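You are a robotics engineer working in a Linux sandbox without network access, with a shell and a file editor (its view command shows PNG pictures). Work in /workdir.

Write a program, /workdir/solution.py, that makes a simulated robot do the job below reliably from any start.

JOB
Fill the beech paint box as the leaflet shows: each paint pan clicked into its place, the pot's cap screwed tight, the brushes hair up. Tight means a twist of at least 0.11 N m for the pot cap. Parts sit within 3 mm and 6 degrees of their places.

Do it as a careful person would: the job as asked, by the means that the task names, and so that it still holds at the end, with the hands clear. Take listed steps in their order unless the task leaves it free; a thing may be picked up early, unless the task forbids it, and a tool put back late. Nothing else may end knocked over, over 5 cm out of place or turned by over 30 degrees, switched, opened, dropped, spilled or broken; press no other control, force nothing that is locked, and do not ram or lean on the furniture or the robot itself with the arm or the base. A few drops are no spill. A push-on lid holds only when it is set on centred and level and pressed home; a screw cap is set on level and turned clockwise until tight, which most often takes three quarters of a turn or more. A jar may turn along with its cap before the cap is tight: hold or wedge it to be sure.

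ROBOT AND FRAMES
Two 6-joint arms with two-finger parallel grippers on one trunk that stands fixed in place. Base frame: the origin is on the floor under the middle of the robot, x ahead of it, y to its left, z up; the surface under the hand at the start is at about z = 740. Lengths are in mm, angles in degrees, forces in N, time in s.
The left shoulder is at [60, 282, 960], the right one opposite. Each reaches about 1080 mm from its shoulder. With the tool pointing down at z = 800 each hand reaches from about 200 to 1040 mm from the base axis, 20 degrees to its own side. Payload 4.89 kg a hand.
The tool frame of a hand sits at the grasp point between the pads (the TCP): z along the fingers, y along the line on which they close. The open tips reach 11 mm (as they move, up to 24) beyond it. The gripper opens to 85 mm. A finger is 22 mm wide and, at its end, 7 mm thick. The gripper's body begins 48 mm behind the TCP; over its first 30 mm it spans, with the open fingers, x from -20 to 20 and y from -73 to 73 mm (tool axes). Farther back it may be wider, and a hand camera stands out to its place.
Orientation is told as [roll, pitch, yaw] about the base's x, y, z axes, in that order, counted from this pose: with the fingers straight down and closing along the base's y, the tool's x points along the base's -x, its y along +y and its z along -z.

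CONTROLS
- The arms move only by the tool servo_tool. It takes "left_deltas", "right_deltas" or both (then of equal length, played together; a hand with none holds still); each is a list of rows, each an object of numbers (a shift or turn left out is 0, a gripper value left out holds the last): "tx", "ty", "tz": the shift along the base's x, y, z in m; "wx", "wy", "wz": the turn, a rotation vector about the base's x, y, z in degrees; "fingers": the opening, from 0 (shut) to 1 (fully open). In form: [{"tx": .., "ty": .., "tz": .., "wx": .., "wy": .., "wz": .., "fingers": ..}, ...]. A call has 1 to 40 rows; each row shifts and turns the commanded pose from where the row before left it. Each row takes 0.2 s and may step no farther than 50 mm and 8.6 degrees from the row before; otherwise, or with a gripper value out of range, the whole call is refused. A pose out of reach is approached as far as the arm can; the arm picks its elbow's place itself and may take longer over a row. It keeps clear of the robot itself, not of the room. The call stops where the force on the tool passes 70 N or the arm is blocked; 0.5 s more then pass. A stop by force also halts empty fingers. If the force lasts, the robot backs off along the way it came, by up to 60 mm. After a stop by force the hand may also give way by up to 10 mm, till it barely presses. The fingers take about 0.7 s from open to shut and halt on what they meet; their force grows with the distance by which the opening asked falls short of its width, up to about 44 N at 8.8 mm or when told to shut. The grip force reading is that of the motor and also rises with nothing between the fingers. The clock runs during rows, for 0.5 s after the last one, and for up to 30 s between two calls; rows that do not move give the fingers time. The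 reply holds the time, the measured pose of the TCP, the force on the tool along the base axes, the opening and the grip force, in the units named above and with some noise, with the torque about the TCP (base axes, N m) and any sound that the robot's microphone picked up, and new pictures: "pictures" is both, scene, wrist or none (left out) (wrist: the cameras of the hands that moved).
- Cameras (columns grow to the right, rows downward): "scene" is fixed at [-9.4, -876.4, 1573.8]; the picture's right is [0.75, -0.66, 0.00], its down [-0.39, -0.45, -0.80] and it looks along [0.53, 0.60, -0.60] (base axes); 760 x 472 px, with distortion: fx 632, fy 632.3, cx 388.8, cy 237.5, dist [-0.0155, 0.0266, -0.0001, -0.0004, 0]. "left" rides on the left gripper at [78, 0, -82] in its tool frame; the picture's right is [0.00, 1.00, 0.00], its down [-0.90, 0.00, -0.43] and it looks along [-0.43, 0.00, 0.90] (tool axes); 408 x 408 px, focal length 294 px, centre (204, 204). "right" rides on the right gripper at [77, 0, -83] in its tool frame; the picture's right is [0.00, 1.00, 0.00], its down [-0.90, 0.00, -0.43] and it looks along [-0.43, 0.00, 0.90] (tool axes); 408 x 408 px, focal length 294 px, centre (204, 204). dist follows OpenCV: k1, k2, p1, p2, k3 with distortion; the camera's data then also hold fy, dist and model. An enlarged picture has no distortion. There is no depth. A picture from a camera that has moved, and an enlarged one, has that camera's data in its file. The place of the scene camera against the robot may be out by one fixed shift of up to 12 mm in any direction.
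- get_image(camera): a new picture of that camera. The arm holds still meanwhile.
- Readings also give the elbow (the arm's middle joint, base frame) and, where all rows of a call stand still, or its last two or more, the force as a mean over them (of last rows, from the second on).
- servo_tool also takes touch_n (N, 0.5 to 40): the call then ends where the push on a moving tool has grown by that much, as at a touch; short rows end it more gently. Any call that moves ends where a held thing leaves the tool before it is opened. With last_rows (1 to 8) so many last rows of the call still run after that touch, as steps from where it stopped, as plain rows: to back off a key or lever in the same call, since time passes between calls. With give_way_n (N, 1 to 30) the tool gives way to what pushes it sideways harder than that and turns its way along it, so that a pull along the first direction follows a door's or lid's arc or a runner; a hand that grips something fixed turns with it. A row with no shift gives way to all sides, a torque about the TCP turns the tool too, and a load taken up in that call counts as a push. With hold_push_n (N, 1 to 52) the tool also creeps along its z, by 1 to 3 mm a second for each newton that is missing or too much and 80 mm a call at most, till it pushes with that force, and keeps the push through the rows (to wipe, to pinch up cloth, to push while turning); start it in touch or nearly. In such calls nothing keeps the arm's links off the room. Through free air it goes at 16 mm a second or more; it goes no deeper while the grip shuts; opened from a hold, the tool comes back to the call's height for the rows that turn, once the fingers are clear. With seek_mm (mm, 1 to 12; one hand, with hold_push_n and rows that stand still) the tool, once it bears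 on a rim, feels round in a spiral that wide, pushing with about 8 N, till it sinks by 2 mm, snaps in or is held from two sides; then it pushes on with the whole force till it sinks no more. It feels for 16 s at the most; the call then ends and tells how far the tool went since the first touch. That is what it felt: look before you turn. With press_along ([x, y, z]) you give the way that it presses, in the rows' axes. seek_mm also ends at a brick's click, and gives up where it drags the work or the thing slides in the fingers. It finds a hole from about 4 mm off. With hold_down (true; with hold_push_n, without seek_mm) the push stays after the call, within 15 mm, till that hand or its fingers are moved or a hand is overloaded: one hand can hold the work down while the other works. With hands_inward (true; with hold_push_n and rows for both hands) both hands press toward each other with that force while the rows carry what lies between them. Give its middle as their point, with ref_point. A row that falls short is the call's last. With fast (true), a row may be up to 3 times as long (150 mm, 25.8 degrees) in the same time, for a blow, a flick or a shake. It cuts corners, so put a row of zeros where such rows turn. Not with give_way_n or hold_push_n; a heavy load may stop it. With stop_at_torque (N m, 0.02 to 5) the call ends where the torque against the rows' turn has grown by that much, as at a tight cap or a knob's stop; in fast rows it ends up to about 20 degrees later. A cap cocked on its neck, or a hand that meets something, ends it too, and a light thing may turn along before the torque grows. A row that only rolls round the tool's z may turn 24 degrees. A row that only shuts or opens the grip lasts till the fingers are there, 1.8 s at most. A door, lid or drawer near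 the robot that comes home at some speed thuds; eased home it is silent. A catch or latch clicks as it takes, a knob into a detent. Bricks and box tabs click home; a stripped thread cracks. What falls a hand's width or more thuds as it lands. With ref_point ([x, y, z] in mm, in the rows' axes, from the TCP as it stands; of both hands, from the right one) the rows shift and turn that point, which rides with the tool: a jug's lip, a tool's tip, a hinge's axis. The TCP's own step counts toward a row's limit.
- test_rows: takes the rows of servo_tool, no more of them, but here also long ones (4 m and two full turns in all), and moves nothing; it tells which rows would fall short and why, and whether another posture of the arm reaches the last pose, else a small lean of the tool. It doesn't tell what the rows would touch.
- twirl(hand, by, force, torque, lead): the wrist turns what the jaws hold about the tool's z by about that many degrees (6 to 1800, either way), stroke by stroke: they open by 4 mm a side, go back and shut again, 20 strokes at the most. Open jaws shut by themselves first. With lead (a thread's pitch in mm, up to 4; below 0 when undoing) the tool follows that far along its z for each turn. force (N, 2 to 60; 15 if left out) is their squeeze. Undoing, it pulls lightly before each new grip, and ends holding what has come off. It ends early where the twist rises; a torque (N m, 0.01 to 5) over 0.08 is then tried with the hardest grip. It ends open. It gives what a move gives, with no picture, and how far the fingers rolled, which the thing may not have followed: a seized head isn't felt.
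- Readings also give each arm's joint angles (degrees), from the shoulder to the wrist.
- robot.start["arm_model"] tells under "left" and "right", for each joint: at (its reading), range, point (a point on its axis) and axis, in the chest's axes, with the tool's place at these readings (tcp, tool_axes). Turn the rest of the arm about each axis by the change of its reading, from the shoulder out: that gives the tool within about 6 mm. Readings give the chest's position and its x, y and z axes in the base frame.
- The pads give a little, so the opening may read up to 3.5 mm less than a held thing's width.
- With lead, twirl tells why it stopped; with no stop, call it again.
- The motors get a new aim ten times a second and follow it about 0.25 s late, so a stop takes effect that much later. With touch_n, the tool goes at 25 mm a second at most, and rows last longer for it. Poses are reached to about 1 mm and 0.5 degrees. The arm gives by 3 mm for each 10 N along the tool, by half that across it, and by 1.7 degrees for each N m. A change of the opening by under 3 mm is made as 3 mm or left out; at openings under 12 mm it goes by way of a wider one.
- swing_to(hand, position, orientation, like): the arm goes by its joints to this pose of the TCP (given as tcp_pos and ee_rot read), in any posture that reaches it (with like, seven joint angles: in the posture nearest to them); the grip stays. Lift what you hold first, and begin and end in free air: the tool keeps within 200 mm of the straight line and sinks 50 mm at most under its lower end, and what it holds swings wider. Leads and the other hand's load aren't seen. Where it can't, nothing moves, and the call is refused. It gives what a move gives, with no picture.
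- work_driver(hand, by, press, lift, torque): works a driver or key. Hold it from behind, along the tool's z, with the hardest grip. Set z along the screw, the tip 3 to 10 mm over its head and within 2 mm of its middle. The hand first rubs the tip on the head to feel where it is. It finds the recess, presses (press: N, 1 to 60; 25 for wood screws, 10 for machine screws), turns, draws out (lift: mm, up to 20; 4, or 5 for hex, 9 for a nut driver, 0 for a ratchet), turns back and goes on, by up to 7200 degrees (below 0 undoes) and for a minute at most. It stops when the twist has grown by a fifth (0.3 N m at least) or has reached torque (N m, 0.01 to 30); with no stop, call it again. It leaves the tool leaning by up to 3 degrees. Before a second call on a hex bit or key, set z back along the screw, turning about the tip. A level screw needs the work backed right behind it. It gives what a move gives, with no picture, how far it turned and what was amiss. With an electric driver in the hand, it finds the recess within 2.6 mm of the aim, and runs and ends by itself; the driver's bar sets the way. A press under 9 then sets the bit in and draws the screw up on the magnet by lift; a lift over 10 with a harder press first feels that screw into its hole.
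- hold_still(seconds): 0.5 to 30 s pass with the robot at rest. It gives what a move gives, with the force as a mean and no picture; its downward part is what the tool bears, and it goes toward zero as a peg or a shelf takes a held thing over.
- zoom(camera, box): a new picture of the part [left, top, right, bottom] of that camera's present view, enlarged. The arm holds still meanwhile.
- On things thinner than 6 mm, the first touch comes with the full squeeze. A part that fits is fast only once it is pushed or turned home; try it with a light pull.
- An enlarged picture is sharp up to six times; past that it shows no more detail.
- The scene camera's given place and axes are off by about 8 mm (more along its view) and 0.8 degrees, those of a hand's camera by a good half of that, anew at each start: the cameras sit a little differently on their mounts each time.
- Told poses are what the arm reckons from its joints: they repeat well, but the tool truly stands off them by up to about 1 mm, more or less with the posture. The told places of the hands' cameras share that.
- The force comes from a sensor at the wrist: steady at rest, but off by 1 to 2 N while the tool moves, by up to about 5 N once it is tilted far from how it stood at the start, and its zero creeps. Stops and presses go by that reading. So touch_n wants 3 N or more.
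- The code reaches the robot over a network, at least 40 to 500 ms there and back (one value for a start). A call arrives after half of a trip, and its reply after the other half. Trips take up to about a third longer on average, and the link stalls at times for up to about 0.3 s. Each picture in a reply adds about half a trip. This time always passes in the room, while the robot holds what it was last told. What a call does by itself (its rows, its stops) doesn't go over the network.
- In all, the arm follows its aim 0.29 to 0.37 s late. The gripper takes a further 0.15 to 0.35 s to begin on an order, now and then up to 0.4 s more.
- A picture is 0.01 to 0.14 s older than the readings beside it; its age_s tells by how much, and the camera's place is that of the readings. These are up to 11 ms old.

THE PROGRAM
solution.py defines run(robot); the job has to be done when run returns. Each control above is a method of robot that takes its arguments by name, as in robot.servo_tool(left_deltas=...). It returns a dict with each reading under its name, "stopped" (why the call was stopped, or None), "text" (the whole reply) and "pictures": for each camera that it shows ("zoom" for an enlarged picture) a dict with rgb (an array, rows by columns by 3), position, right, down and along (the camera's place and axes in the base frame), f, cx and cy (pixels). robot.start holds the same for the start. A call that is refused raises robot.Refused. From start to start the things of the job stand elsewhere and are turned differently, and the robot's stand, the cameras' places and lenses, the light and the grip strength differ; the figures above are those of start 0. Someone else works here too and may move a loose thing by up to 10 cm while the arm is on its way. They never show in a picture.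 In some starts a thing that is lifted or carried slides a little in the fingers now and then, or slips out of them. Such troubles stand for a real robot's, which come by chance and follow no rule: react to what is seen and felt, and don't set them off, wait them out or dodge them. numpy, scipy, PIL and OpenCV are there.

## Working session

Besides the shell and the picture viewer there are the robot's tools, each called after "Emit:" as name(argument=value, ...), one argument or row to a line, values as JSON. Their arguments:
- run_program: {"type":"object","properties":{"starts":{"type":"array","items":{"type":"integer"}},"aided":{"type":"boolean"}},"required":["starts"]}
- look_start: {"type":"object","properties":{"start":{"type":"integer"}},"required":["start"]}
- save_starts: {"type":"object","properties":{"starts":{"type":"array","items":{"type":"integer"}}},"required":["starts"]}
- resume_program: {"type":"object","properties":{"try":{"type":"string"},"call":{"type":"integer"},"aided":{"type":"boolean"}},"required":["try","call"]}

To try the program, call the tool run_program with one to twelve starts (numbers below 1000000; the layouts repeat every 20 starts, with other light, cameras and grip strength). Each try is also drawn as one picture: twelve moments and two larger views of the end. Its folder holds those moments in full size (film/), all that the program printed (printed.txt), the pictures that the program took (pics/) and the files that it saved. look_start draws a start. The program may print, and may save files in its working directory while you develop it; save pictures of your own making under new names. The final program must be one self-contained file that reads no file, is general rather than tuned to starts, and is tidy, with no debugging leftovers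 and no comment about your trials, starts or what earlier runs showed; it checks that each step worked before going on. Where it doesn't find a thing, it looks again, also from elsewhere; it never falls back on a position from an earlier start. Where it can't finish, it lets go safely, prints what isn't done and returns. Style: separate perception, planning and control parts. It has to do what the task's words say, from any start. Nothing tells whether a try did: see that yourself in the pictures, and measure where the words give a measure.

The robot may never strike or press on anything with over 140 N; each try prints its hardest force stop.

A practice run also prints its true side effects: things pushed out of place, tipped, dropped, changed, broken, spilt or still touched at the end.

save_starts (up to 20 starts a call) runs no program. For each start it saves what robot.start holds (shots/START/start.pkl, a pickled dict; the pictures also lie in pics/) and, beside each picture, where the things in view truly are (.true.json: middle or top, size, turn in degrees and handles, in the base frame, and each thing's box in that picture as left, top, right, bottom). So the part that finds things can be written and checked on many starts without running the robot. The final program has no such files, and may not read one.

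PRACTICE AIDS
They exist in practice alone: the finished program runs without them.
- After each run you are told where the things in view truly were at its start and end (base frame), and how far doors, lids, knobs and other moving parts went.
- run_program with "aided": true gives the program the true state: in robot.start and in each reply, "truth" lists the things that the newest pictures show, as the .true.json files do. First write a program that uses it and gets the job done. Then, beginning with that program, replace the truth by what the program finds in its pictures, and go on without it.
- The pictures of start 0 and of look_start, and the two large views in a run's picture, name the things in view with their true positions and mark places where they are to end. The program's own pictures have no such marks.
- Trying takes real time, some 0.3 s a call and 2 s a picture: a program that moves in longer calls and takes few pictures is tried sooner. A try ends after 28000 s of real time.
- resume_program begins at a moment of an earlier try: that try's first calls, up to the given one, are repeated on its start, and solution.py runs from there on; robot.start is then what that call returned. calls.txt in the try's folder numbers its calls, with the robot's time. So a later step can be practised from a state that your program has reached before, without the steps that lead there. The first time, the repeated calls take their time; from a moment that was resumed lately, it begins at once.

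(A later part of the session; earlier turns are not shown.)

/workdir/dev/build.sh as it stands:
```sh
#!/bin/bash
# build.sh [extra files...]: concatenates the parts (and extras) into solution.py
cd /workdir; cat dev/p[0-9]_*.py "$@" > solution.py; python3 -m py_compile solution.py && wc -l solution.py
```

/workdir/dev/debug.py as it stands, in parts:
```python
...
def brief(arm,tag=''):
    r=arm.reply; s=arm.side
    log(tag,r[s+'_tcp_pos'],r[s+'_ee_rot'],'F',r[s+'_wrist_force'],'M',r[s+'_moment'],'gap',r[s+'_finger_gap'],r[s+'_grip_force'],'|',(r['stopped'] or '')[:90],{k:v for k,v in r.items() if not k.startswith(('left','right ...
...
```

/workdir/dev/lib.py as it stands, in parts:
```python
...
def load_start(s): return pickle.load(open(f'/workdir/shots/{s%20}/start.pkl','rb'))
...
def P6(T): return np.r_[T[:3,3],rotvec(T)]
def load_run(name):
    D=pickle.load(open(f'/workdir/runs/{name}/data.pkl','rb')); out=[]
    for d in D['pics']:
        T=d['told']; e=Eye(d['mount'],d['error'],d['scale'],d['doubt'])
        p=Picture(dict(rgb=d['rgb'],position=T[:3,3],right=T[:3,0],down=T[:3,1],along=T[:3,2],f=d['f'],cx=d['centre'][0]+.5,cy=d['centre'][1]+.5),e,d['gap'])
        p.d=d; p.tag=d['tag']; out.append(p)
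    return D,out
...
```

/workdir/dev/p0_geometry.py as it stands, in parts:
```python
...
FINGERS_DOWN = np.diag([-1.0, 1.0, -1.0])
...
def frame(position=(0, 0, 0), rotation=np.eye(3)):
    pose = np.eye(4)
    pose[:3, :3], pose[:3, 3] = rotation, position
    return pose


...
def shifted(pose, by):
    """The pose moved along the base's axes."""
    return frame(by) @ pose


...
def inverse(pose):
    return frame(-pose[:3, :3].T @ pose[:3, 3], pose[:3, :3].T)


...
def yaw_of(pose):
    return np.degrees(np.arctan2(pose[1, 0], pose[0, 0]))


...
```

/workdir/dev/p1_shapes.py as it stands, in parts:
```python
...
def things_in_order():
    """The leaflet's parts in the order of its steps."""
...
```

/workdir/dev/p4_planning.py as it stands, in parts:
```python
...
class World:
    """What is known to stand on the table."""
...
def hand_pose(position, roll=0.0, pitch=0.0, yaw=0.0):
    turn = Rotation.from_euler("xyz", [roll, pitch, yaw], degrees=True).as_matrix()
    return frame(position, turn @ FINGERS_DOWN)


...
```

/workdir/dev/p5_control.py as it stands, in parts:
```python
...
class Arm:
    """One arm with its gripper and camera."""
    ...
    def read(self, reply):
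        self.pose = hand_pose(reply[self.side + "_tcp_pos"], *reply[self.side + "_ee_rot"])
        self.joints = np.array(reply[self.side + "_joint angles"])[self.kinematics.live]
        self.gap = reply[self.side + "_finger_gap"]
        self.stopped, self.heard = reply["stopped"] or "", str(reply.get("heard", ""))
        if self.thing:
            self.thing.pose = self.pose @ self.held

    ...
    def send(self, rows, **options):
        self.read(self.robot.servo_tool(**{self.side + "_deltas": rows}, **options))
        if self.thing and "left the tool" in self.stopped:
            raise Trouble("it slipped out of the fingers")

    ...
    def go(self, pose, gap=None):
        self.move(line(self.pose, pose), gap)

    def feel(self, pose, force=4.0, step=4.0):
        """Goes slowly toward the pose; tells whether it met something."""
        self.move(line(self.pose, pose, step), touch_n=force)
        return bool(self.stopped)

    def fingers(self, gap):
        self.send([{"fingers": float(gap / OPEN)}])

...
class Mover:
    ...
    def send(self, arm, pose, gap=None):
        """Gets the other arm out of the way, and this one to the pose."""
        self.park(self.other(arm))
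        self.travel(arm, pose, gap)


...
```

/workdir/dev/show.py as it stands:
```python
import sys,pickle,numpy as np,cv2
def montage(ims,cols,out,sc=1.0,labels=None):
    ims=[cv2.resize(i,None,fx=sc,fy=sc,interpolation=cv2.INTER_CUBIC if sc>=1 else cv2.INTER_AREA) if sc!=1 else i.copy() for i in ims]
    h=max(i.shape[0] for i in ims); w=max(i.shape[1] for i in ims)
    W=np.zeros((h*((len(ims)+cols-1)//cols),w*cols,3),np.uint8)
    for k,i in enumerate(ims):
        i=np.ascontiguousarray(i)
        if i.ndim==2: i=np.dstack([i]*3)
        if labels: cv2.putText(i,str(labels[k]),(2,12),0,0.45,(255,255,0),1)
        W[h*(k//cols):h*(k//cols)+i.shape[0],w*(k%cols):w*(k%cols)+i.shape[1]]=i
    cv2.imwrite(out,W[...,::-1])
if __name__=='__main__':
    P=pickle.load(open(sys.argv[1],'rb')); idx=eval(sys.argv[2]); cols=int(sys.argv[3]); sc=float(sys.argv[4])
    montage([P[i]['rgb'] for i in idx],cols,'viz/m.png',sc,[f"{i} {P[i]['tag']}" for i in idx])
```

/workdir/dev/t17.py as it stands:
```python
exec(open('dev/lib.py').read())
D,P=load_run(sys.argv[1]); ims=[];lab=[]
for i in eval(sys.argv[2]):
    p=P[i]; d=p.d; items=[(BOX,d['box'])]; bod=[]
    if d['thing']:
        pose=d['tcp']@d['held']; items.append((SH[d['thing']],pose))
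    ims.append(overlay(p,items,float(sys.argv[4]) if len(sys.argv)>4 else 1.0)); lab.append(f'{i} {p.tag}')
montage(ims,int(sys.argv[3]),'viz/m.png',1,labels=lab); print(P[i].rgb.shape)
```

```bash
cd /workdir; cat runs/011_start2/printed.txt
```

```text
zero
[[-0.2 -0.2 -0.2 -0.1 -0.2 -0.2]
 [ 0.3  0.3  0.3  0.3  0.3  0.3]
 [ 0.  -0.1 -0.1 -0.1 -0.1 -0.1]
 [-0.  -0.  -0.  -0.  -0.  -0. ]
 [-0.2 -0.2 -0.2 -0.2 -0.2 -0.2]
 [-0.1 -0.1 -0.1 -0.1 -0.1 -0.1]]
updown
[[-0.2  0.1  0.   0.  -0.1 -0.1  0.9  0.3  0.   0. ]
 [ 0.2  0.9  0.9  0.8  0.8  0.8  0.4  0.6  0.4  0.4]
 [-0.4  0.1 -0.2 -0.4  0.4  0.1  0.1 -0.6  0.2 -0.1]
 [-0.  -0.  -0.  -0.  -0.  -0.  -0.  -0.  -0.  -0. ]
 [-0.2 -0.2 -0.2 -0.2 -0.2 -0.2 -0.2 -0.2 -0.2 -0.2]
 [-0.1 -0.1 -0.1 -0.1 -0.1 -0.1 -0.1 -0.1 -0.1 -0.1]]
up,0,down
[[ 0.2  0.1  0.1  0.   0.   0.   0.   0.   0.   0.1]
 [ 0.7  0.7  0.7  0.7  0.7  0.7  0.8  0.7  0.8  0.9]
 [-0.4 -0.2  0.   0.1  0.   0.   0.3  0.3 -0.2 -0.5]
 [-0.  -0.  -0.  -0.  -0.  -0.  -0.  -0.  -0.  -0. ]
 [-0.2 -0.2 -0.2 -0.2 -0.2 -0.2 -0.2 -0.2 -0.2 -0.2]
 [-0.1 -0.1 -0.1 -0.1 -0.1 -0.1 -0.1 -0.1 -0.1 -0.1]]
x.3
[[ 0.3  0.  -0.3  0.2  0.7  0.4  0.1 -0.2  0.1  0.4  0.7  1.   0.4  0.7  0.8 -0.1]
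 [ 0.3  0.3  0.3  1.4  0.8  0.9  0.9  0.9  0.9  0.9  0.9  0.9  1.2  1.1  0.1  0.6]
 [-0.5 -0.5 -0.5 -0.6 -0.3 -0.2 -0.3 -0.2 -0.2 -0.3 -0.2 -0.2 -0.2 -0.3 -0.2 -0.5]
 [-0.  -0.  -0.  -0.  -0.  -0.  -0.  -0.  -0.  -0.  -0.  -0.  -0.  -0.  -0.  -0. ]
 [-0.2 -0.2 -0.2 -0.2 -0.2 -0.2 -0.2 -0.2 -0.2 -0.2 -0.2 -0.2 -0.2 -0.2 -0.2 -0.2]
 [-0.1 -0.1 -0.1 -0.1 -0.1 -0.1 -0.1 -0.1 -0.1 -0.1 -0.1 -0.1 -0.1 -0.1 -0.1 -0.1]]
y.3
[[-0.1  0.4  0.4  0.4  0.4  0.9  0.9  0.9  0.9  0.9  0.9  0.6  0.6  0.6  0.6 -0.1]
 [ 0.3  1.   0.6  0.3  0.   0.8  0.4  0.1  0.4  0.7  1.   0.5  0.8  1.1  1.4  0.7]
 [-0.5 -0.5 -0.5 -0.5 -0.5 -0.5 -0.5 -0.5 -0.5 -0.5 -0.5 -0.3 -0.4 -0.4 -0.4 -0.3]
 [-0.  -0.  -0.  -0.  -0.  -0.  -0.  -0.  -0.  -0.  -0.  -0.  -0.  -0.  -0.  -0. ]
 [-0.2 -0.2 -0.2 -0.2 -0.2 -0.2 -0.2 -0.2 -0.2 -0.2 -0.2 -0.2 -0.2 -0.2 -0.2 -0.2]
 [-0.1 -0.1 -0.1 -0.1 -0.1 -0.1 -0.1 -0.1 -0.1 -0.1 -0.1 -0.1 -0.1 -0.1 -0.1 -0.1]]
x1
[[ 0.4  0.2  0.1  0.5  0.2  0.4  0.3  0.4  0.6 -0.1]
 [ 1.   1.   0.4  0.8  0.6  0.8  0.4  0.7  1.1  0.7]
 [-0.4 -0.5 -0.4 -0.5 -0.4 -0.4 -0.4 -0.3 -0.4 -0.2]
 [-0.  -0.  -0.  -0.  -0.  -0.  -0.  -0.  -0.  -0. ]
 [-0.2 -0.2 -0.2 -0.2 -0.2 -0.2 -0.2 -0.2 -0.2 -0.2]
 [-0.1 -0.1 -0.1 -0.1 -0.1 -0.1 -0.1 -0.1 -0.1 -0.1]]
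down2
[[ 0.1  0.2  0.1  0.   0.1  0.1  0.1  0.1  0.2 -0.1]
 [ 0.7  0.8  0.7  0.7  0.8  0.8  0.6  0.6  0.9  0.6]
 [-0.4 -0.7 -0.2 -0.2 -0.4 -0.4 -0.2 -0.4 -0.4 -0.3]
 [-0.  -0.  -0.  -0.  -0.  -0.  -0.  -0.  -0.  -0. ]
 [-0.2 -0.2 -0.2 -0.2 -0.2 -0.2 -0.2 -0.2 -0.2 -0.2]
 [-0.1 -0.1 -0.1 -0.1 -0.1 -0.1 -0.1 -0.1 -0.1 -0.1]]
down2 touch
[[ 0.1  0.   0.   0.1  0.1 -0.1  0.3  0.   0.1  0.3]
 [ 0.7  0.7  0.8  0.6  0.7  0.8  0.9  0.8  0.8  0.8]
 [-0.6 -0.6 -0.4 -0.2 -0.4 -0.1 -0.2 -0.2 -0.4 -0.3]
 [-0.  -0.  -0.  -0.  -0.  -0.  -0.  -0.  -0.  -0. ]
 [-0.2 -0.2 -0.2 -0.2 -0.2 -0.2 -0.2 -0.2 -0.2 -0.2]
 [-0.1 -0.1 -0.1 -0.1 -0.1 -0.1 -0.1 -0.1 -0.1 -0.1]]
up/down10 touch
[[ 0.1  0.3  0.1  0.3  0.3  0.3  0.4  0.6  0.7  0.6  0.7  0.3]
 [ 0.8  0.6  0.7  0.5  0.5  0.6  0.7  0.6  0.6  0.5  0.6  0.7]
 [-0.3 -0.   0.1  0.4 -0.5 -0.2 -0.   0.3  0.2 -0.1 -0.5 -0.7]
 [-0.  -0.  -0.  -0.  -0.  -0.  -0.  -0.  -0.  -0.  -0.   0. ]
 [-0.2 -0.2 -0.2 -0.2 -0.2 -0.2 -0.2 -0.2 -0.2 -0.2 -0.2 -0.1]
 [-0.1 -0.1 -0.1 -0.1 -0.1 -0.1 -0.1 -0.1 -0.1 -0.1 -0.1 -0.1]]
```

```bash
cd /workdir; grep -n -B22 -A3 -m1 twirl runs/010_start0/calls.txt | cut -c1-200; grep -A40 "plan cap" runs/010_start0/printed.txt | cut -c1-200 | head -32; python3 - <<'EOF'
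exec(open('/workdir/dev/lib.py').read())
st=load_start(0); print(st['arm_model']['right']['range'])
EOF
python3 dev/t17.py 010_start0 "[301,302,303,305,307,308,310,311,312,320,324,327]" 4 0.95
```

```text
590-590 828.5 s zoom
591-591 829.1 s zoom
592-592 829.8 s zoom
593-593 831.6 s servo_tool
594-594 832.0 s zoom
595-595 832.6 s zoom
596-596 833.2 s zoom
597-597 833.9 s zoom
598-598 834.5 s zoom
599-599 836.2 s servo_tool
600-600 836.7 s zoom
601-601 837.2 s zoom
602-602 837.8 s zoom
603-603 838.4 s zoom
604-604 839.0 s zoom
605-605 840.7 s servo_tool
606-606 841.2 s zoom
607-607 841.9 s zoom
608-608 842.5 s zoom
609-609 843.0 s zoom
610-610 843.7 s zoom
611-611 845.9 s servo_tool
612:612 911.9 s twirl
613-613 914.5 s twirl
614-614 917.1 s twirl
615-615 918.8 s servo_tool
[806s p302] plan cap right True [  0.     0.    25.59 127.28 127.28   0.  ] 34.3
[810s p303] lying cap 0.75 [-0.02 -0.9  -0.41] [-1.07  0.31 -0.26 -0.04 -0.01  0.48]
[816s p303] gripped [592.0, -333.6, 764.8] [0.2, -0.1, -89.2] F [0.1, 0.1, 0.9] M [-0.02, 0.04, 0.04] gap 33.9 42.8 |  {}
[816s p304] grip 0.63 [-0.07 -0.99 -0.47  0.02  0.   -0.28] [  -0.87   -0.1    25.71 -126.74 -127.54   -0.1 ]
[821s p306] box 0.85 769 [-0.07 -0.26  0.61  0.04  0.1   0.03]
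[821s p306] load 0.47 0.78 152 [-0.49 -0.68  0.26] [-0.07 -0.56  0.  ]
[828s p308] box 0.79 646 [-0.41 -0.66  0.47 -0.03 -0.1   0.05]
[828s p309] witness 0.63 [155, 35] [-0.51 -0.82 -0.42 -0.39  0.13 -0.  ]
[828s p309] miss [-0.21 -0.18 33.5  -0.45  0.37  0.  ]
[832s p311] box 0.83 478 [ 0.   -0.3   0.1  -0.01 -0.08  0.06]
[832s p311] load 0.51 0.62 148 [-0.08  0.41  0.06] [-0.06 -0.36 -0.01]
[832s p313] box 0.8 524 [-0.33 -0.31  0.38 -0.04 -0.08 -0.01]
[832s p314] witness 0.69 [150, 29] [ 1.02  0.22  0.14  0.01 -0.91  0.04]
[832s p314] miss [ 0.38  0.04  0.21 -0.21 -0.91 -0.  ]
[836s p316] box 0.77 507 [ 0.04  0.22  0.13 -0.04  0.03  0.03]
[836s p316] load 0.5 0.76 152 [ 0.28 -0.25  0.09] [ 0.01  0.06 -0.  ]
[836s p318] box 0.78 545 [-0.37 -0.54  0.21  0.01 -0.13 -0.03]
[836s p319] witness 0.73 [151, 24] [-0.31  1.15  0.6   3.84  0.52 -0.04]
[836s p319] miss [ 0.19  1.34  0.86  3.86  0.34 -0.01]
[841s p321] box 0.66 474 [-0.08  0.1  -0.4   0.06 -0.07 -0.05]
[841s p321] load 0.53 0.79 151 [ 0.04 -0.22 -0.15] [-0.03  0.05  0.  ]
[841s p323] box 0.76 535 [-0.21 -0.65  0.57 -0.03 -0.09  0.02]
[841s p324] witness 0.76 [153, 23] [-0.09  0.19  0.3   0.18  0.15  0.  ]
[841s p324] miss [-0.21 -0.04  0.38  0.16  0.41 -0.  ]
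[846s p324] touch at 4.9 [632.4, 83.9, 813.5] [-0.3, -3.6, -68.7] F [0.1, 0.2, 1.8] M [0.08, 0.01, 0.04] gap 33.9 43.2 | stopped in row 5 (right hand): the force on the tool changed by as much as was 
[912s p324] twirl [631.0, 86.5, 820.5] [-4.0, -0.9, -10.2] F [0.5, 0.0, 0.9] M [-0.03, 0.06, 0.02] gap 0.0 35.0 | the grip shut on nothing {'fingers rolled': 711.0, 'strokes': 5}
[912s p324] rip_force: 0.1
left_joint angles: [-18.9, 19.1, 0.0, 104.0, 94.3, 36.2, 39.2]
left_elbow: [193.8, 457.9, 1361.9]
right_tcp_pos: [631.0, 86.5, 820.5]
right_ee_rot: [-4.0, -0.9, -10.2]
right_wrist_force: [0.5, 0.0, 0.9]
[[-170.0, 170.0], [-95.0, 112.0], [0.0, 0.0], [2.0, 164.0], [-66.0, 273.0], [-170.0, 170.0], [-175.0, 175.0]]
(408, 408, 3)
```

View /workdir/viz/m.png

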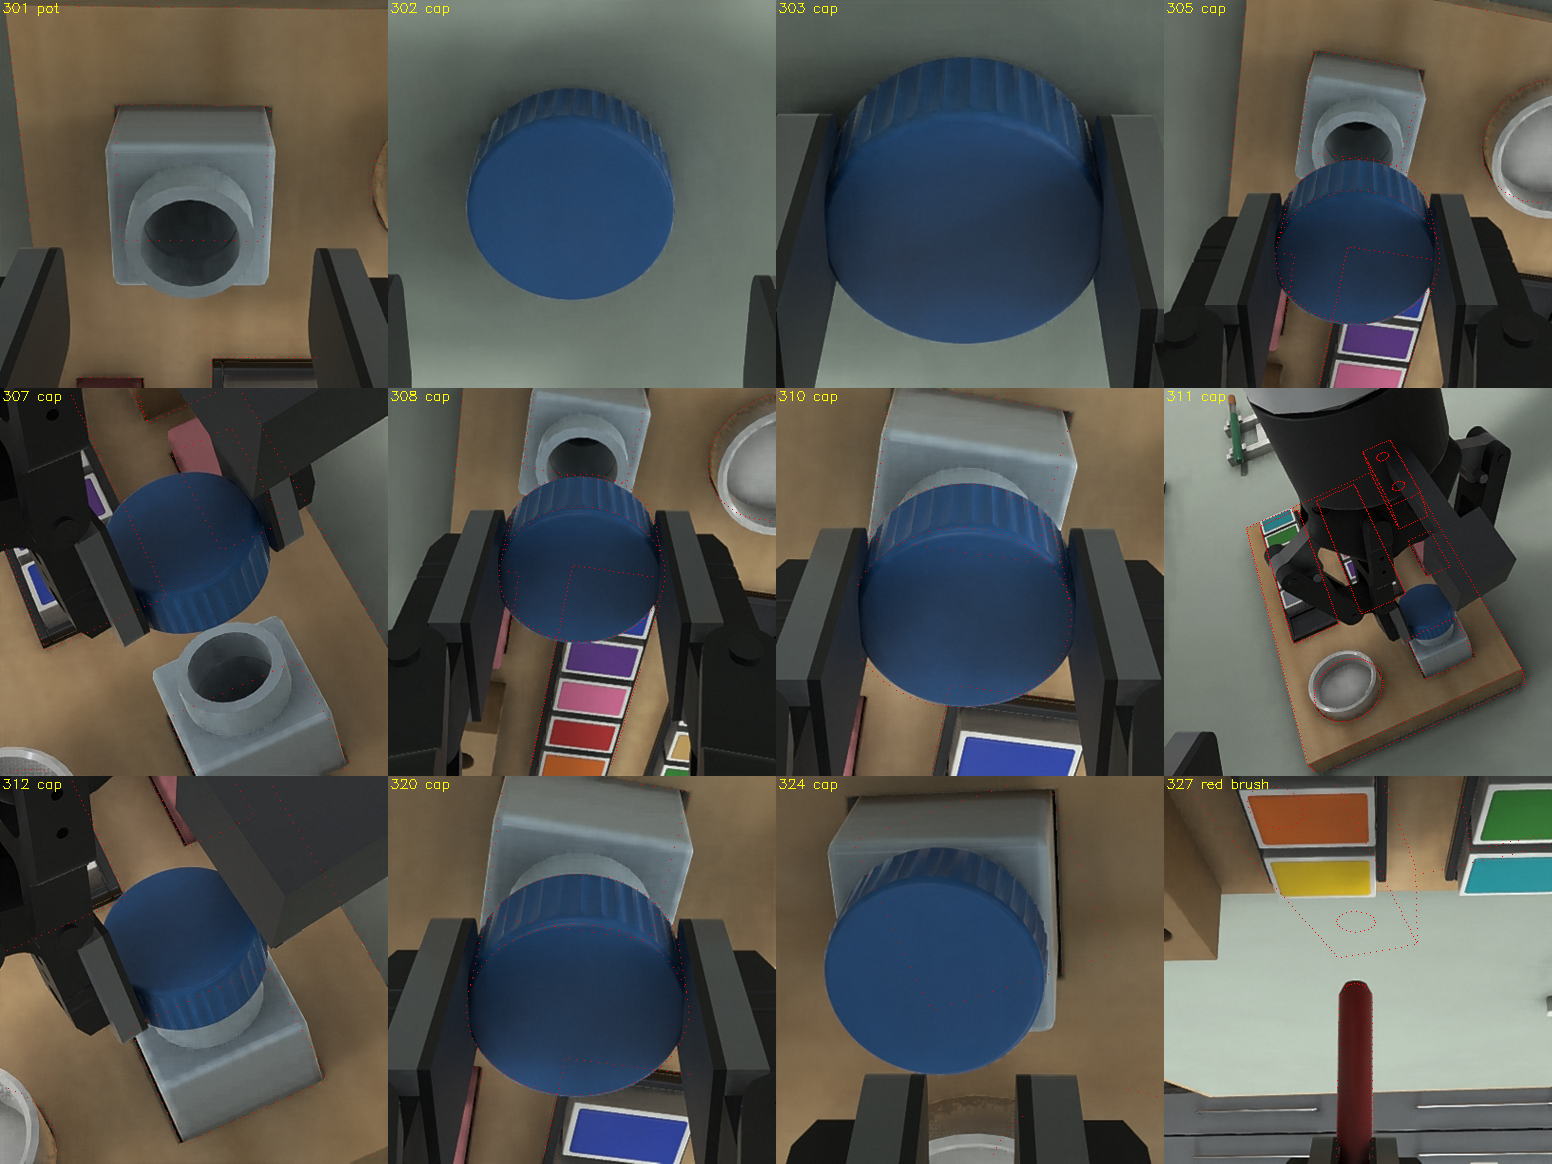

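```bash
cd /workdir; cat > dev/exp4.py <<'EOF'
def run(robot):
    world=World(things_in_order())
    try: print(list(robot.start['pictures']))
    except Exception as e: print(e)
    arm=Arm.__new__(Arm); arm.robot=robot; arm.side='right'; arm.thing=None
    class K: live=np.array([1,1,0,1,1,1,1],bool)
    arm.kinematics=K; arm.read(robot.start); brief(arm); print(arm.joints)
    p=arm.pose; yaw=yaw_of(p@frame(rotation=FINGERS_DOWN))
    def b(tag):
        r=arm.reply; print(tag,r['right_tcp_pos'],r['right_ee_rot'],'F',r['right_wrist_force'],'M',r['right_moment'],'gap',r['right_finger_gap'],'j6',arm.joints[5],(r['stopped'] or '')[:150],r.get('heard',''))
    arm.go(hand_pose(p[:3,3]+[0,0,4],yaw=yaw)); 
    a=arm.joints[5]
    arm.send([dict(wz=(160+a)/10*1.0)]*10 if (160+a)/10<24 else [dict(wz=20)]*10); b('wound')
    arm.feel(shifted(arm.pose,-25*Z),step=2); b('touch')
    for stroke in range(3):
        for k in range(10):
            arm.send([dict(wz=-15)]*2,hold_push_n=6,stop_at_torque=0.15); b(f'turn {stroke} {k}')
            if 'torque' in arm.stopped: break
        else:
            arm.fingers(45); arm.send([dict(wz=20)]*15); arm.fingers(0); b('regrip'); continue
        break
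    for t in (0.2,0.25,0.3):
        arm.send([dict(wz=-2)]*12,hold_push_n=20,stop_at_torque=t); b(f'tight {t}')
EOF
dev/build.sh dev/debug.py dev/exp4.py
```

```text
1772 solution.py
```

Emit:
resume_program(
  try="010_start0",
  call=593,
  aided=true,
)

```text
start 0: the program ran to its end; ended at 893 s after 33 calls; force stops 0; side effects: paint pot is still touched; paint pot cap is still touched; picture: runs/012_start0/film.png
truly, at the start (base frame, mm): beech paint box middle [682.0, 7.0, 763.0], turned 101.0 degrees; red paintbrush middle [752.0, -280.0, 756.0], turned -176.0 degrees; green paintbrush middle [801.0, -273.0, 756.0], turned 8.0 degrees; mixing dish middle [656.0, -218.0, 748.0], turned -136.0 degrees; square water pot middle [884.0, -345.0, 762.0], turned 105.0 degrees; block eraser middle [572.0, -172.0, 748.0], turned 151.0 degrees; yellow paint pan middle [846.0, 403.0, 745.0], turned 40.0 degrees; orange paint pan middle [778.0, 237.0, 745.0], turned 154.0 degrees; red paint pan middle [849.0, 102.0, 745.0], turned 100.0 degrees; pink paint pan middle [561.0, 240.0, 745.0], turned 120.0 degrees; purple paint pan middle [717.0, 228.0, 745.0], turned -91.0 degrees; blue paint pan middle [778.0, 305.0, 745.0], turned -109.0 degrees; teal paint pan middle [563.0, 421.0, 745.0], turned -152.0 degrees; green paint pan middle [922.0, 288.0, 745.0], turned 117.0 degrees; beige paint pan middle [639.0, 231.0, 745.0], turned 33.0 degrees; brown paint pan middle [816.0, -19.0, 745.0], turned -4.0 degrees
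truly, at the end (base frame, mm): beech paint box middle [683.0, 7.0, 763.0], turned 101.0 degrees; red paintbrush middle [752.0, -280.0, 756.0], turned -176.0 degrees; green paintbrush middle [801.0, -273.0, 756.0], turned 8.0 degrees; mixing dish middle [702.0, 96.0, 763.0], turned -116.0 degrees; square water pot middle [633.0, 82.0, 770.0], turned 101.0 degrees; block eraser middle [626.0, -7.0, 763.0], turned 101.0 degrees; yellow paint pan middle [692.0, -94.0, 766.0], turned -79.0 degrees; orange paint pan middle [688.0, -72.0, 766.0], turned 101.0 degrees; red paint pan middle [683.0, -49.0, 766.0], turned 101.0 degrees; pink paint pan middle [679.0, -27.0, 766.0], turned 101.0 degrees; purple paint pan middle [675.0, -5.0, 766.0], turned -79.0 degrees; blue paint pan middle [670.0, 17.0, 766.0], turned -79.0 degrees; teal paint pan middle [746.0, -83.0, 766.0], turned 101.0 degrees; green paint pan middle [742.0, -61.0, 766.0], turned 101.0 degrees; beige paint pan middle [737.0, -39.0, 766.0], turned 101.0 degrees; brown paint pan middle [733.0, -17.0, 766.0], turned -79.0 degrees
.1, -108.7] F [-0.2, -1.3, 5.8] M [-0.06, 0.05, 0.04] gap 33.9 j6 140.0  
turn 0 8 [632.9, 83.2, 811.4] [0.2, 0.3, -138.6] F [1.1, -0.2, 6.2] M [-0.09, 0.07, 0.05] gap 33.9 j6 169.9  
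turn 0 9 [633.0, 83.2, 811.3] [0.2, 0.2, -144.4] F [-0.3, -1.4, 6.2] M [-0.06, 0.04, 0.04] gap 33.9 j6 175.6  
regrip [633.0, 83.3, 808.7] [-0.1, 0.0, 155.4] F [0.0, -0.1, 0.4] M [0.03, 0.02, 0.03] gap 34.4 j6 -124.2  
turn 1 0 [633.1, 83.1, 808.3] [-0.2, -0.1, 125.4] F [-1.0, -1.3, 6.3] M [0.01, 0.02, 0.04] gap 34.4 j6 -94.3  
turn 1 1 [633.2, 83.1, 808.1] [-0.3, -0.1, 95.3] F [1.4, -0.9, 5.7] M [0.04, -0.09, 0.03] gap 34.4 j6 -64.2  
turn 1 2 [633.4, 83.0, 808.1] [-0.1, 0.0, 65.7] F [0.5, -1.8, 4.5] M [-0.07, -0.07, 0.05] gap 34.4 j6 -34.6  
turn 1 3 [633.4, 82.9, 807.8] [-0.1, -0.1, 35.7] F [0.7, -2.3, 4.4] M [-0.15, -0.11, 0.05] gap 34.4 j6 -4.5  
turn 1 4 [633.4, 82.9, 807.5] [-0.2, -0.1, 5.5] F [0.8, -1.4, 4.1] M [-0.18, 0.0, 0.05] gap 34.4 j6 25.8  
turn 1 5 [633.3, 82.8, 807.2] [-0.1, -0.1, -24.7] F [0.6, -1.9, 6.4] M [-0.22, 0.03, 0.06] gap 34.4 j6 55.9  
turn 1 6 [633.3, 82.7, 807.0] [-0.2, 0.1, -54.4] F [-0.1, -1.3, 5.7] M [-0.14, 0.15, 0.03] gap 34.4 j6 85.5  
turn 1 7 [633.0, 82.8, 806.8] [-0.1, -0.1, -84.6] F [-0.4, -0.3, 4.3] M [-0.03, 0.11, 0.05] gap 34.4 j6 115.8  
turn 1 8 [632.9, 82.7, 806.6] [-0.1, 0.1, -114.2] F [-0.1, -0.1, 4.2] M [-0.02, 0.14, 0.04] gap 34.4 j6 145.3  
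turn 1 9 [633.0, 83.0, 806.3] [0.0, 0.0, -144.2] F [-0.8, -0.6, 6.4] M [0.08, 0.21, 0.04] gap 34.4 j6 175.4  
regrip [632.9, 82.9, 805.2] [-0.1, 0.0, 155.6] F [-0.1, -0.5, 3.1] M [0.04, 0.04, 0.01] gap 33.9 j6 -124.5  
turn 2 0 [632.8, 82.7, 805.3] [-0.1, 0.0, 145.6] F [0.7, 0.5, 0.7] M [0.05, 0.02, -0.01] gap 33.9 j6 -114.5 stopped in row 2 (right hand): the torque grew by the amount asked; the commanded pose is now the measured one 
tight 0.2 [633.1, 83.1, 805.2] [-0.1, -0.1, 142.6] F [0.1, -0.2, 2.0] M [0.05, 0.03, 0.01] gap 33.9 j6 -111.5 stopped in row 4 (right hand): the torque grew by the amount asked; the commanded pose is now the measured one 
tight 0.25 [633.2, 83.1, 805.2] [-0.1, -0.1, 140.4] F [0.7, -0.3, 1.8] M [0.04, 0.07, 0.01] gap 33.9 j6 -109.3 stopped in row 4 (right hand): the torque grew by the amount asked; the commanded pose is now the measured one 
tight 0.3 [633.0, 82.9, 805.2] [-0.1, -0.1, 138.1] F [0.5, 0.1, 1.9] M [0.01, 0.02, 0.01] gap 33.9 j6 -106.9 stopped in row 4 (right hand): the torque grew by the amount asked; the commanded pose is now the measured one
```

```bash
cd /workdir; cut -c1-200 runs/012_start0/printed.txt | head -16; tail -3 runs/012_start0/calls.txt
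```

```text
[]
[832s p0]  [632.7, 83.3, 821.0] [0.3, 0.0, -68.7] F [0.1, 0.2, 0.9] M [-0.02, 0.03, 0.03] gap 33.9 42.9 |  {}
[ 31.2  46.3  73.  119.6  90.1  99.9]
wound [632.8, 83.4, 824.9] [0.1, 0.1, 131.2] F [0.2, 0.2, 0.0] M [-0.01, 0.03, 0.03] gap 33.9 j6 -100.0  
touch [633.0, 83.4, 816.6] [0.1, 0.1, 131.3] F [0.1, 0.1, 1.7] M [-0.01, 0.02, 0.03] gap 33.9 j6 -100.0 stopped in row 7 (right hand): the force on the tool changed by as much as was asked; the comman
turn 0 0 [632.9, 83.3, 816.5] [0.1, 0.3, 101.6] F [0.4, -0.9, 4.7] M [-0.1, 0.06, 0.05] gap 33.9 j6 -70.3  
turn 0 1 [632.3, 82.9, 814.0] [-0.2, 0.2, 71.5] F [0.9, -1.7, -0.1] M [-0.09, -0.02, 0.05] gap 33.9 j6 -40.2  
turn 0 2 [632.8, 82.7, 813.0] [0.0, 0.2, 41.3] F [-1.4, -2.5, 8.5] M [-0.04, -0.02, 0.05] gap 33.9 j6 -10.1  
turn 0 3 [632.7, 82.8, 812.8] [0.0, 0.0, 11.5] F [-0.2, -1.1, 4.2] M [-0.05, 0.0, 0.04] gap 33.9 j6 19.7  
turn 0 4 [632.7, 83.1, 812.5] [0.1, -0.1, -18.5] F [-0.2, -1.8, 4.6] M [0.04, -0.02, 0.05] gap 33.9 j6 49.8  
turn 0 5 [632.6, 83.6, 812.1] [0.1, -0.1, -48.7] F [-0.2, -1.3, 4.6] M [-0.04, -0.04, 0.04] gap 33.9 j6 79.9  
turn 0 6 [632.9, 83.8, 811.8] [0.1, -0.2, -78.6] F [-0.3, -1.4, 3.8] M [-0.04, -0.02, 0.05] gap 33.9 j6 109.8  
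turn 0 7 [633.0, 83.6, 811.6] [0.2, -0.1, -108.7] F [-0.2, -1.3, 5.8] M [-0.06, 0.05, 0.04] gap 33.9 j6 140.0  
turn 0 8 [632.9, 83.2, 811.4] [0.2, 0.3, -138.6] F [1.1, -0.2, 6.2] M [-0.09, 0.07, 0.05] gap 33.9 j6 169.9  
turn 0 9 [633.0, 83.2, 811.3] [0.2, 0.2, -144.4] F [-0.3, -1.4, 6.2] M [-0.06, 0.04, 0.04] gap 33.9 j6 175.6  
regrip [633.0, 83.3, 808.7] [-0.1, 0.0, 155.4] F [0.0, -0.1, 0.4] M [0.03, 0.02, 0.03] gap 34.4 j6 -124.2  
624 889.3 s servo_tool
625 890.8 s servo_tool
626 892.4 s servo_tool
```

View /workdir/runs/012_start0/film.png

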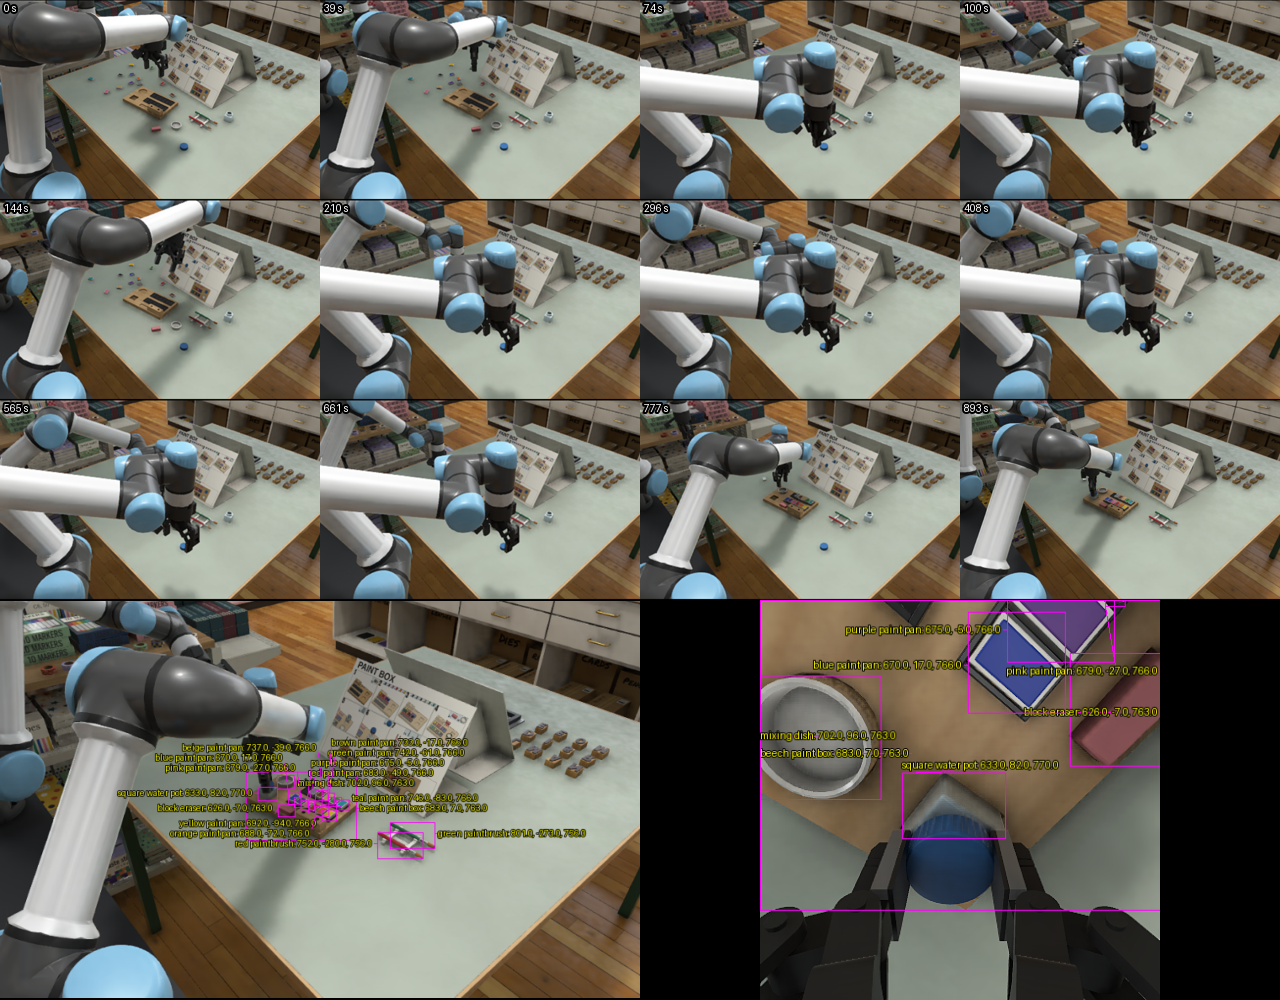

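```bash
cd /workdir; grep -B3 -A3 "slipped" runs/010_start0/printed.txt | cut -c1-260; python3 dev/t17.py 010_start0 "[177,178,179,180,248,249,250,251,252,253,254,255]" 4 0.95
```

```text
[450s p177] lying teal pan 0.84 [ 0.41 -1.1  -0.41] [-0.45 -0.18  0.59  0.01 -0.14 -0.12]
[456s p177] gripped [563.7, 420.6, 768.7] [0.0, -0.3, 27.8] F [-0.1, 0.8, 0.9] M [-0.13, -0.03, 0.02] gap 30.1 43.9 |  {}
[456s p178] grip 0.71 [-0.09 -0.32  0.31 -0.   -0.03  0.11] [  -0.23   -0.32   27.89    0.19 -179.93    0.  ]
[461s p178] TROUBLE teal pan it slipped out of the fingers
[461s p178]  [632.9, 229.7, 821.7] [0.2, -0.5, -12.2] F [0.2, 0.4, 0.4] M [-0.08, 0.03, 0.03] gap 0.0 33.3 | stopped in row 6 (left hand): the held thing left the tool; the commanded pose is now the  {}
[464s p179]  [399.7, -479.5, 1020.1] [0.2, 0.2, 0.2] F [0.4, 0.2, 0.3] M [-0.04, 0.07, 0.0] gap 85.1 0.0 |  {}
[467s p181] plan teal pan left True [  0.    0.   28.4   0.  180.    0. ] 29.9
--
[657s p248] lying black pan 0.84 [-0.07 -0.02 -0.99] [-0.46 -0.04  0.52  0.01 -0.12 -0.09]
[663s p248] gripped [721.4, 342.0, 768.7] [-0.1, 0.1, 18.5] F [0.3, 0.3, 0.8] M [-0.03, 0.03, 0.03] gap 30.1 43.3 |  {}
[663s p249] grip 0.73 [-0.36 -0.21  0.41 -0.   -0.05  0.01] [  0.84  -0.2   27.86  -0.05 179.76  -0.19]
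[667s p249] TROUBLE black pan it slipped out of the fingers
[667s p249]  [721.6, 245.4, 819.4] [0.2, 0.1, -11.4] F [0.0, 0.6, 0.3] M [-0.09, -0.01, -0.01] gap 0.0 35.6 | stopped in row 5 (left hand): the held thing left the tool; the commanded pose is now the  {}
[671s p250]  [399.6, -479.5, 1020.0] [0.2, 0.0, 0.0] F [-0.2, -0.1, 0.2] M [0.01, -0.03, 0.02] gap 85.1 0.0 |  {}
[699s p262] plan eraser right True [  0.     0.    30.76 180.    -0.     0.  ] 18.0
(408, 408, 3)
```

View /workdir/viz/m.png

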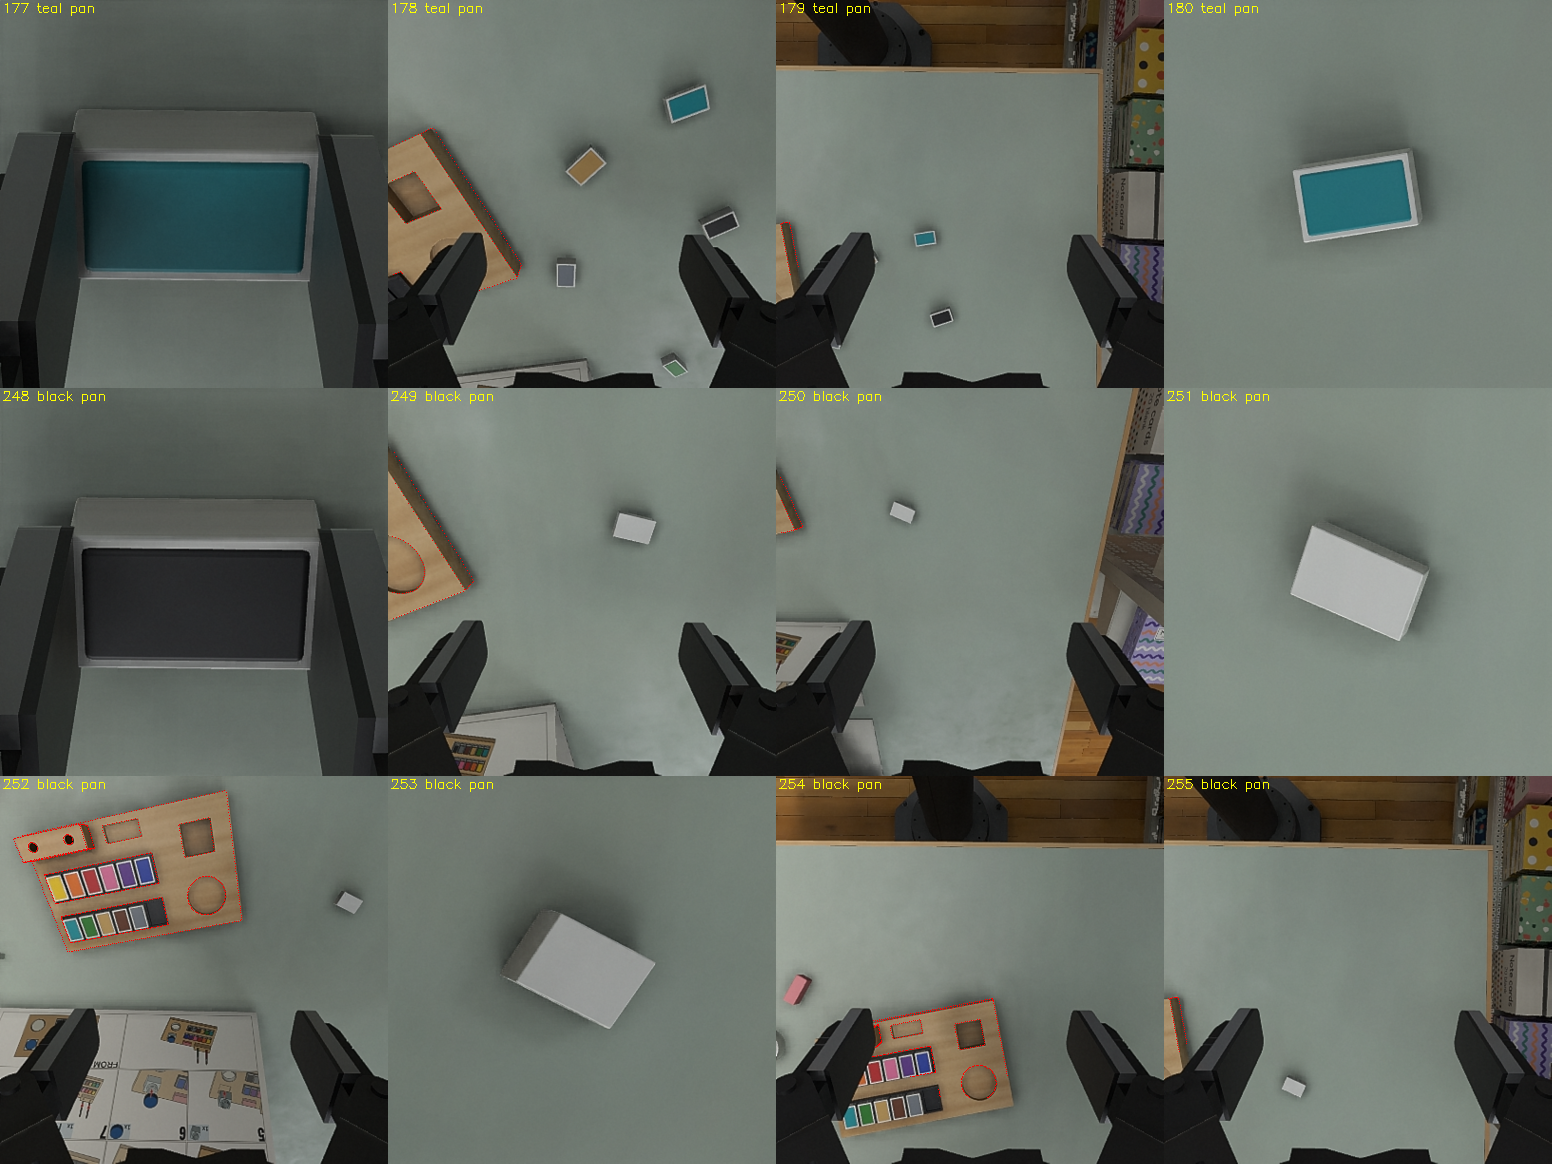

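```bash
cd /workdir; cat > dev/t19.py <<'EOF'
exec(open('dev/lib.py').read())
D,P=load_run(sys.argv[1]); last=None
for i in eval(sys.argv[2]):
    p=P[i]; d=p.d
    v=P6(inverse(d['tcp'])@p.tool)
    if d['side']=='left' and (last is None or abs(d['tcp']-last).max()>0): print(i,p.tag,d['tcp'][:3,3],v, 'base',p.tool[:3,3]-d['tcp'][:3,3]); last=d['tcp']
EOF
python3 dev/t19.py 010_start2 "list(range(68,100))+list(range(226,253))"
```

```text
68 yellow pan [685.7 271.6 768.7] [ 0.17 -1.27 -0.32 -0.09  0.06  0.03] base [-1.13  0.6   0.32]
69 yellow pan [682.2  77.8 833.6] [-0.63 -1.26 -0.15 -0.12  0.18 -0.01] base [-0.99  1.01  0.15]
71 yellow pan [681.5  78.  795.5] [-0.12 -1.51 -0.02  0.02  0.05 -0.04] base [-0.58  1.4   0.03]
73 yellow pan [681.3  77.6 795. ] [-0.49 -1.47 -0.4  -0.03  0.1  -0.04] base [-0.92  1.25  0.4 ]
75 yellow pan [681.5  77.  831.8] [-0.41 -1.4  -0.02 -0.03  0.04 -0.04] base [-0.82  1.2   0.01]
76 orange pan [733.5 362.3 813.8] [ 0.25 -0.68 -0.34 -0.05  0.05 -0.02] base [-0.71 -0.1   0.34]
77 orange pan [733.8 360.5 768.6] [ 0.62 -0.8  -0.24 -0.06  0.02  0.01] base [-1.    0.16  0.24]
78 orange pan [658.   70.5 834. ] [-0.56 -1.27  0.02 -0.05  0.02 -0.09] base [-0.92  1.04 -0.02]
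83 orange pan [660.   70.9 795.6] [-0.59 -1.33 -0.24 -0.01  0.   -0.01] base [-0.98  1.08  0.24]
88 orange pan [660.1  70.9 834.9] [-0.54 -1.19 -0.06 -0.02  0.08  0.  ] base [-0.88  0.96  0.06]
89 red pan [527.  478.4 814. ] [-0.17 -0.76 -0.28  0.03  0.09  0.05] base [-0.72 -0.31  0.28]
90 red pan [526.2 476.  767.9] [ 0.38 -0.79 -0.01 -0.02 -0.03 -0.  ] base [-0.85  0.23  0.01]
91 red pan [636.2  63.2 833.8] [-0.31 -1.41 -0.36  0.01  0.06 -0.04] base [-0.72  1.25  0.35]
96 red pan [638.6  63.3 793.6] [-0.22 -1.1  -0.54 -0.07  0.1   0.04] base [-0.54  0.98  0.55]
226 brown pan [608.5 113.4 832.3] [-0.65 -1.28 -0.74 -0.02 -0.04  0.01] base [-0.9   1.06  0.82]
227 grey pan [450.6 300.3 813.7] [ 0.18  0.19 -0.38 -0.06  0.07  0.03] base [-0.07  0.25  0.38]
228 grey pan [451.8 299.6 768.9] [ 0.4  -0.11 -0.33 -0.05 -0.01 -0.03] base [-0.41  0.08  0.32]
229 grey pan [577.6 102.6 834.2] [ 0.04  0.17 -0.56 -0.    0.06 -0.01] base [-0.09  0.16  0.55]
231 grey pan [580.2 103.6 795.1] [ 0.07  0.08 -0.35  0.02  0.06  0.03] base [-0.09  0.06  0.35]
233 grey pan [579.3 103.8 795.2] [ 0.09  0.11 -0.31  0.01 -0.08  0.02] base [-0.11  0.08  0.31]
235 grey pan [578.9 103.5 797.3] [-0.22  0.   -0.13  0.01  0.01  0.03] base [0.21 0.07 0.13]
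237 grey pan [580.1 103.8 794.5] [-0.3   0.04 -0.36  0.02 -0.02  0.01] base [0.27 0.13 0.36]
239 grey pan [579.9 103.2 796.1] [ 0.07 -0.06  0.02  0.02  0.04 -0.  ] base [-0.04 -0.08 -0.02]
241 grey pan [578.9 103.4 794.6] [-0.34  0.18  0.06  0.04 -0.    0.02] base [ 0.27  0.28 -0.05]
243 grey pan [580.4 103.9 795.3] [-0.07 -0.27 -0.32  0.04 -0.14 -0.  ] base [ 0.15 -0.23  0.31]
245 grey pan [580.9 104.5 797.4] [-0.06  0.29 -0.34  0.02 -0.05 -0.  ] base [-0.03  0.29  0.34]
247 grey pan [579.4 102.9 794.9] [-0.15  0.27 -0.43  0.01 -0.05  0.  ] base [0.06 0.3  0.43]
249 grey pan [579.5 103.7 795.7] [-0.15  0.37  0.02 -0.03 -0.05  0.02] base [ 0.03  0.4  -0.02]
251 grey pan [579.2 103.8 797.3] [-0.39 -0.13 -0.45 -0.02 -0.03  0.02] base [ 0.4  -0.01  0.46]
```

```bash
cd /workdir; python3 - <<'EOF'
exec(open('dev/lib.py').read())
D,P=load_run('010_start0')
idx=[63,64,65,66,325,326]
montage([P[i].rgb.astype(np.uint8) for i in idx],3,'viz/m.png',1.25,labels=idx)
EOF
```

```text
(no output)
```

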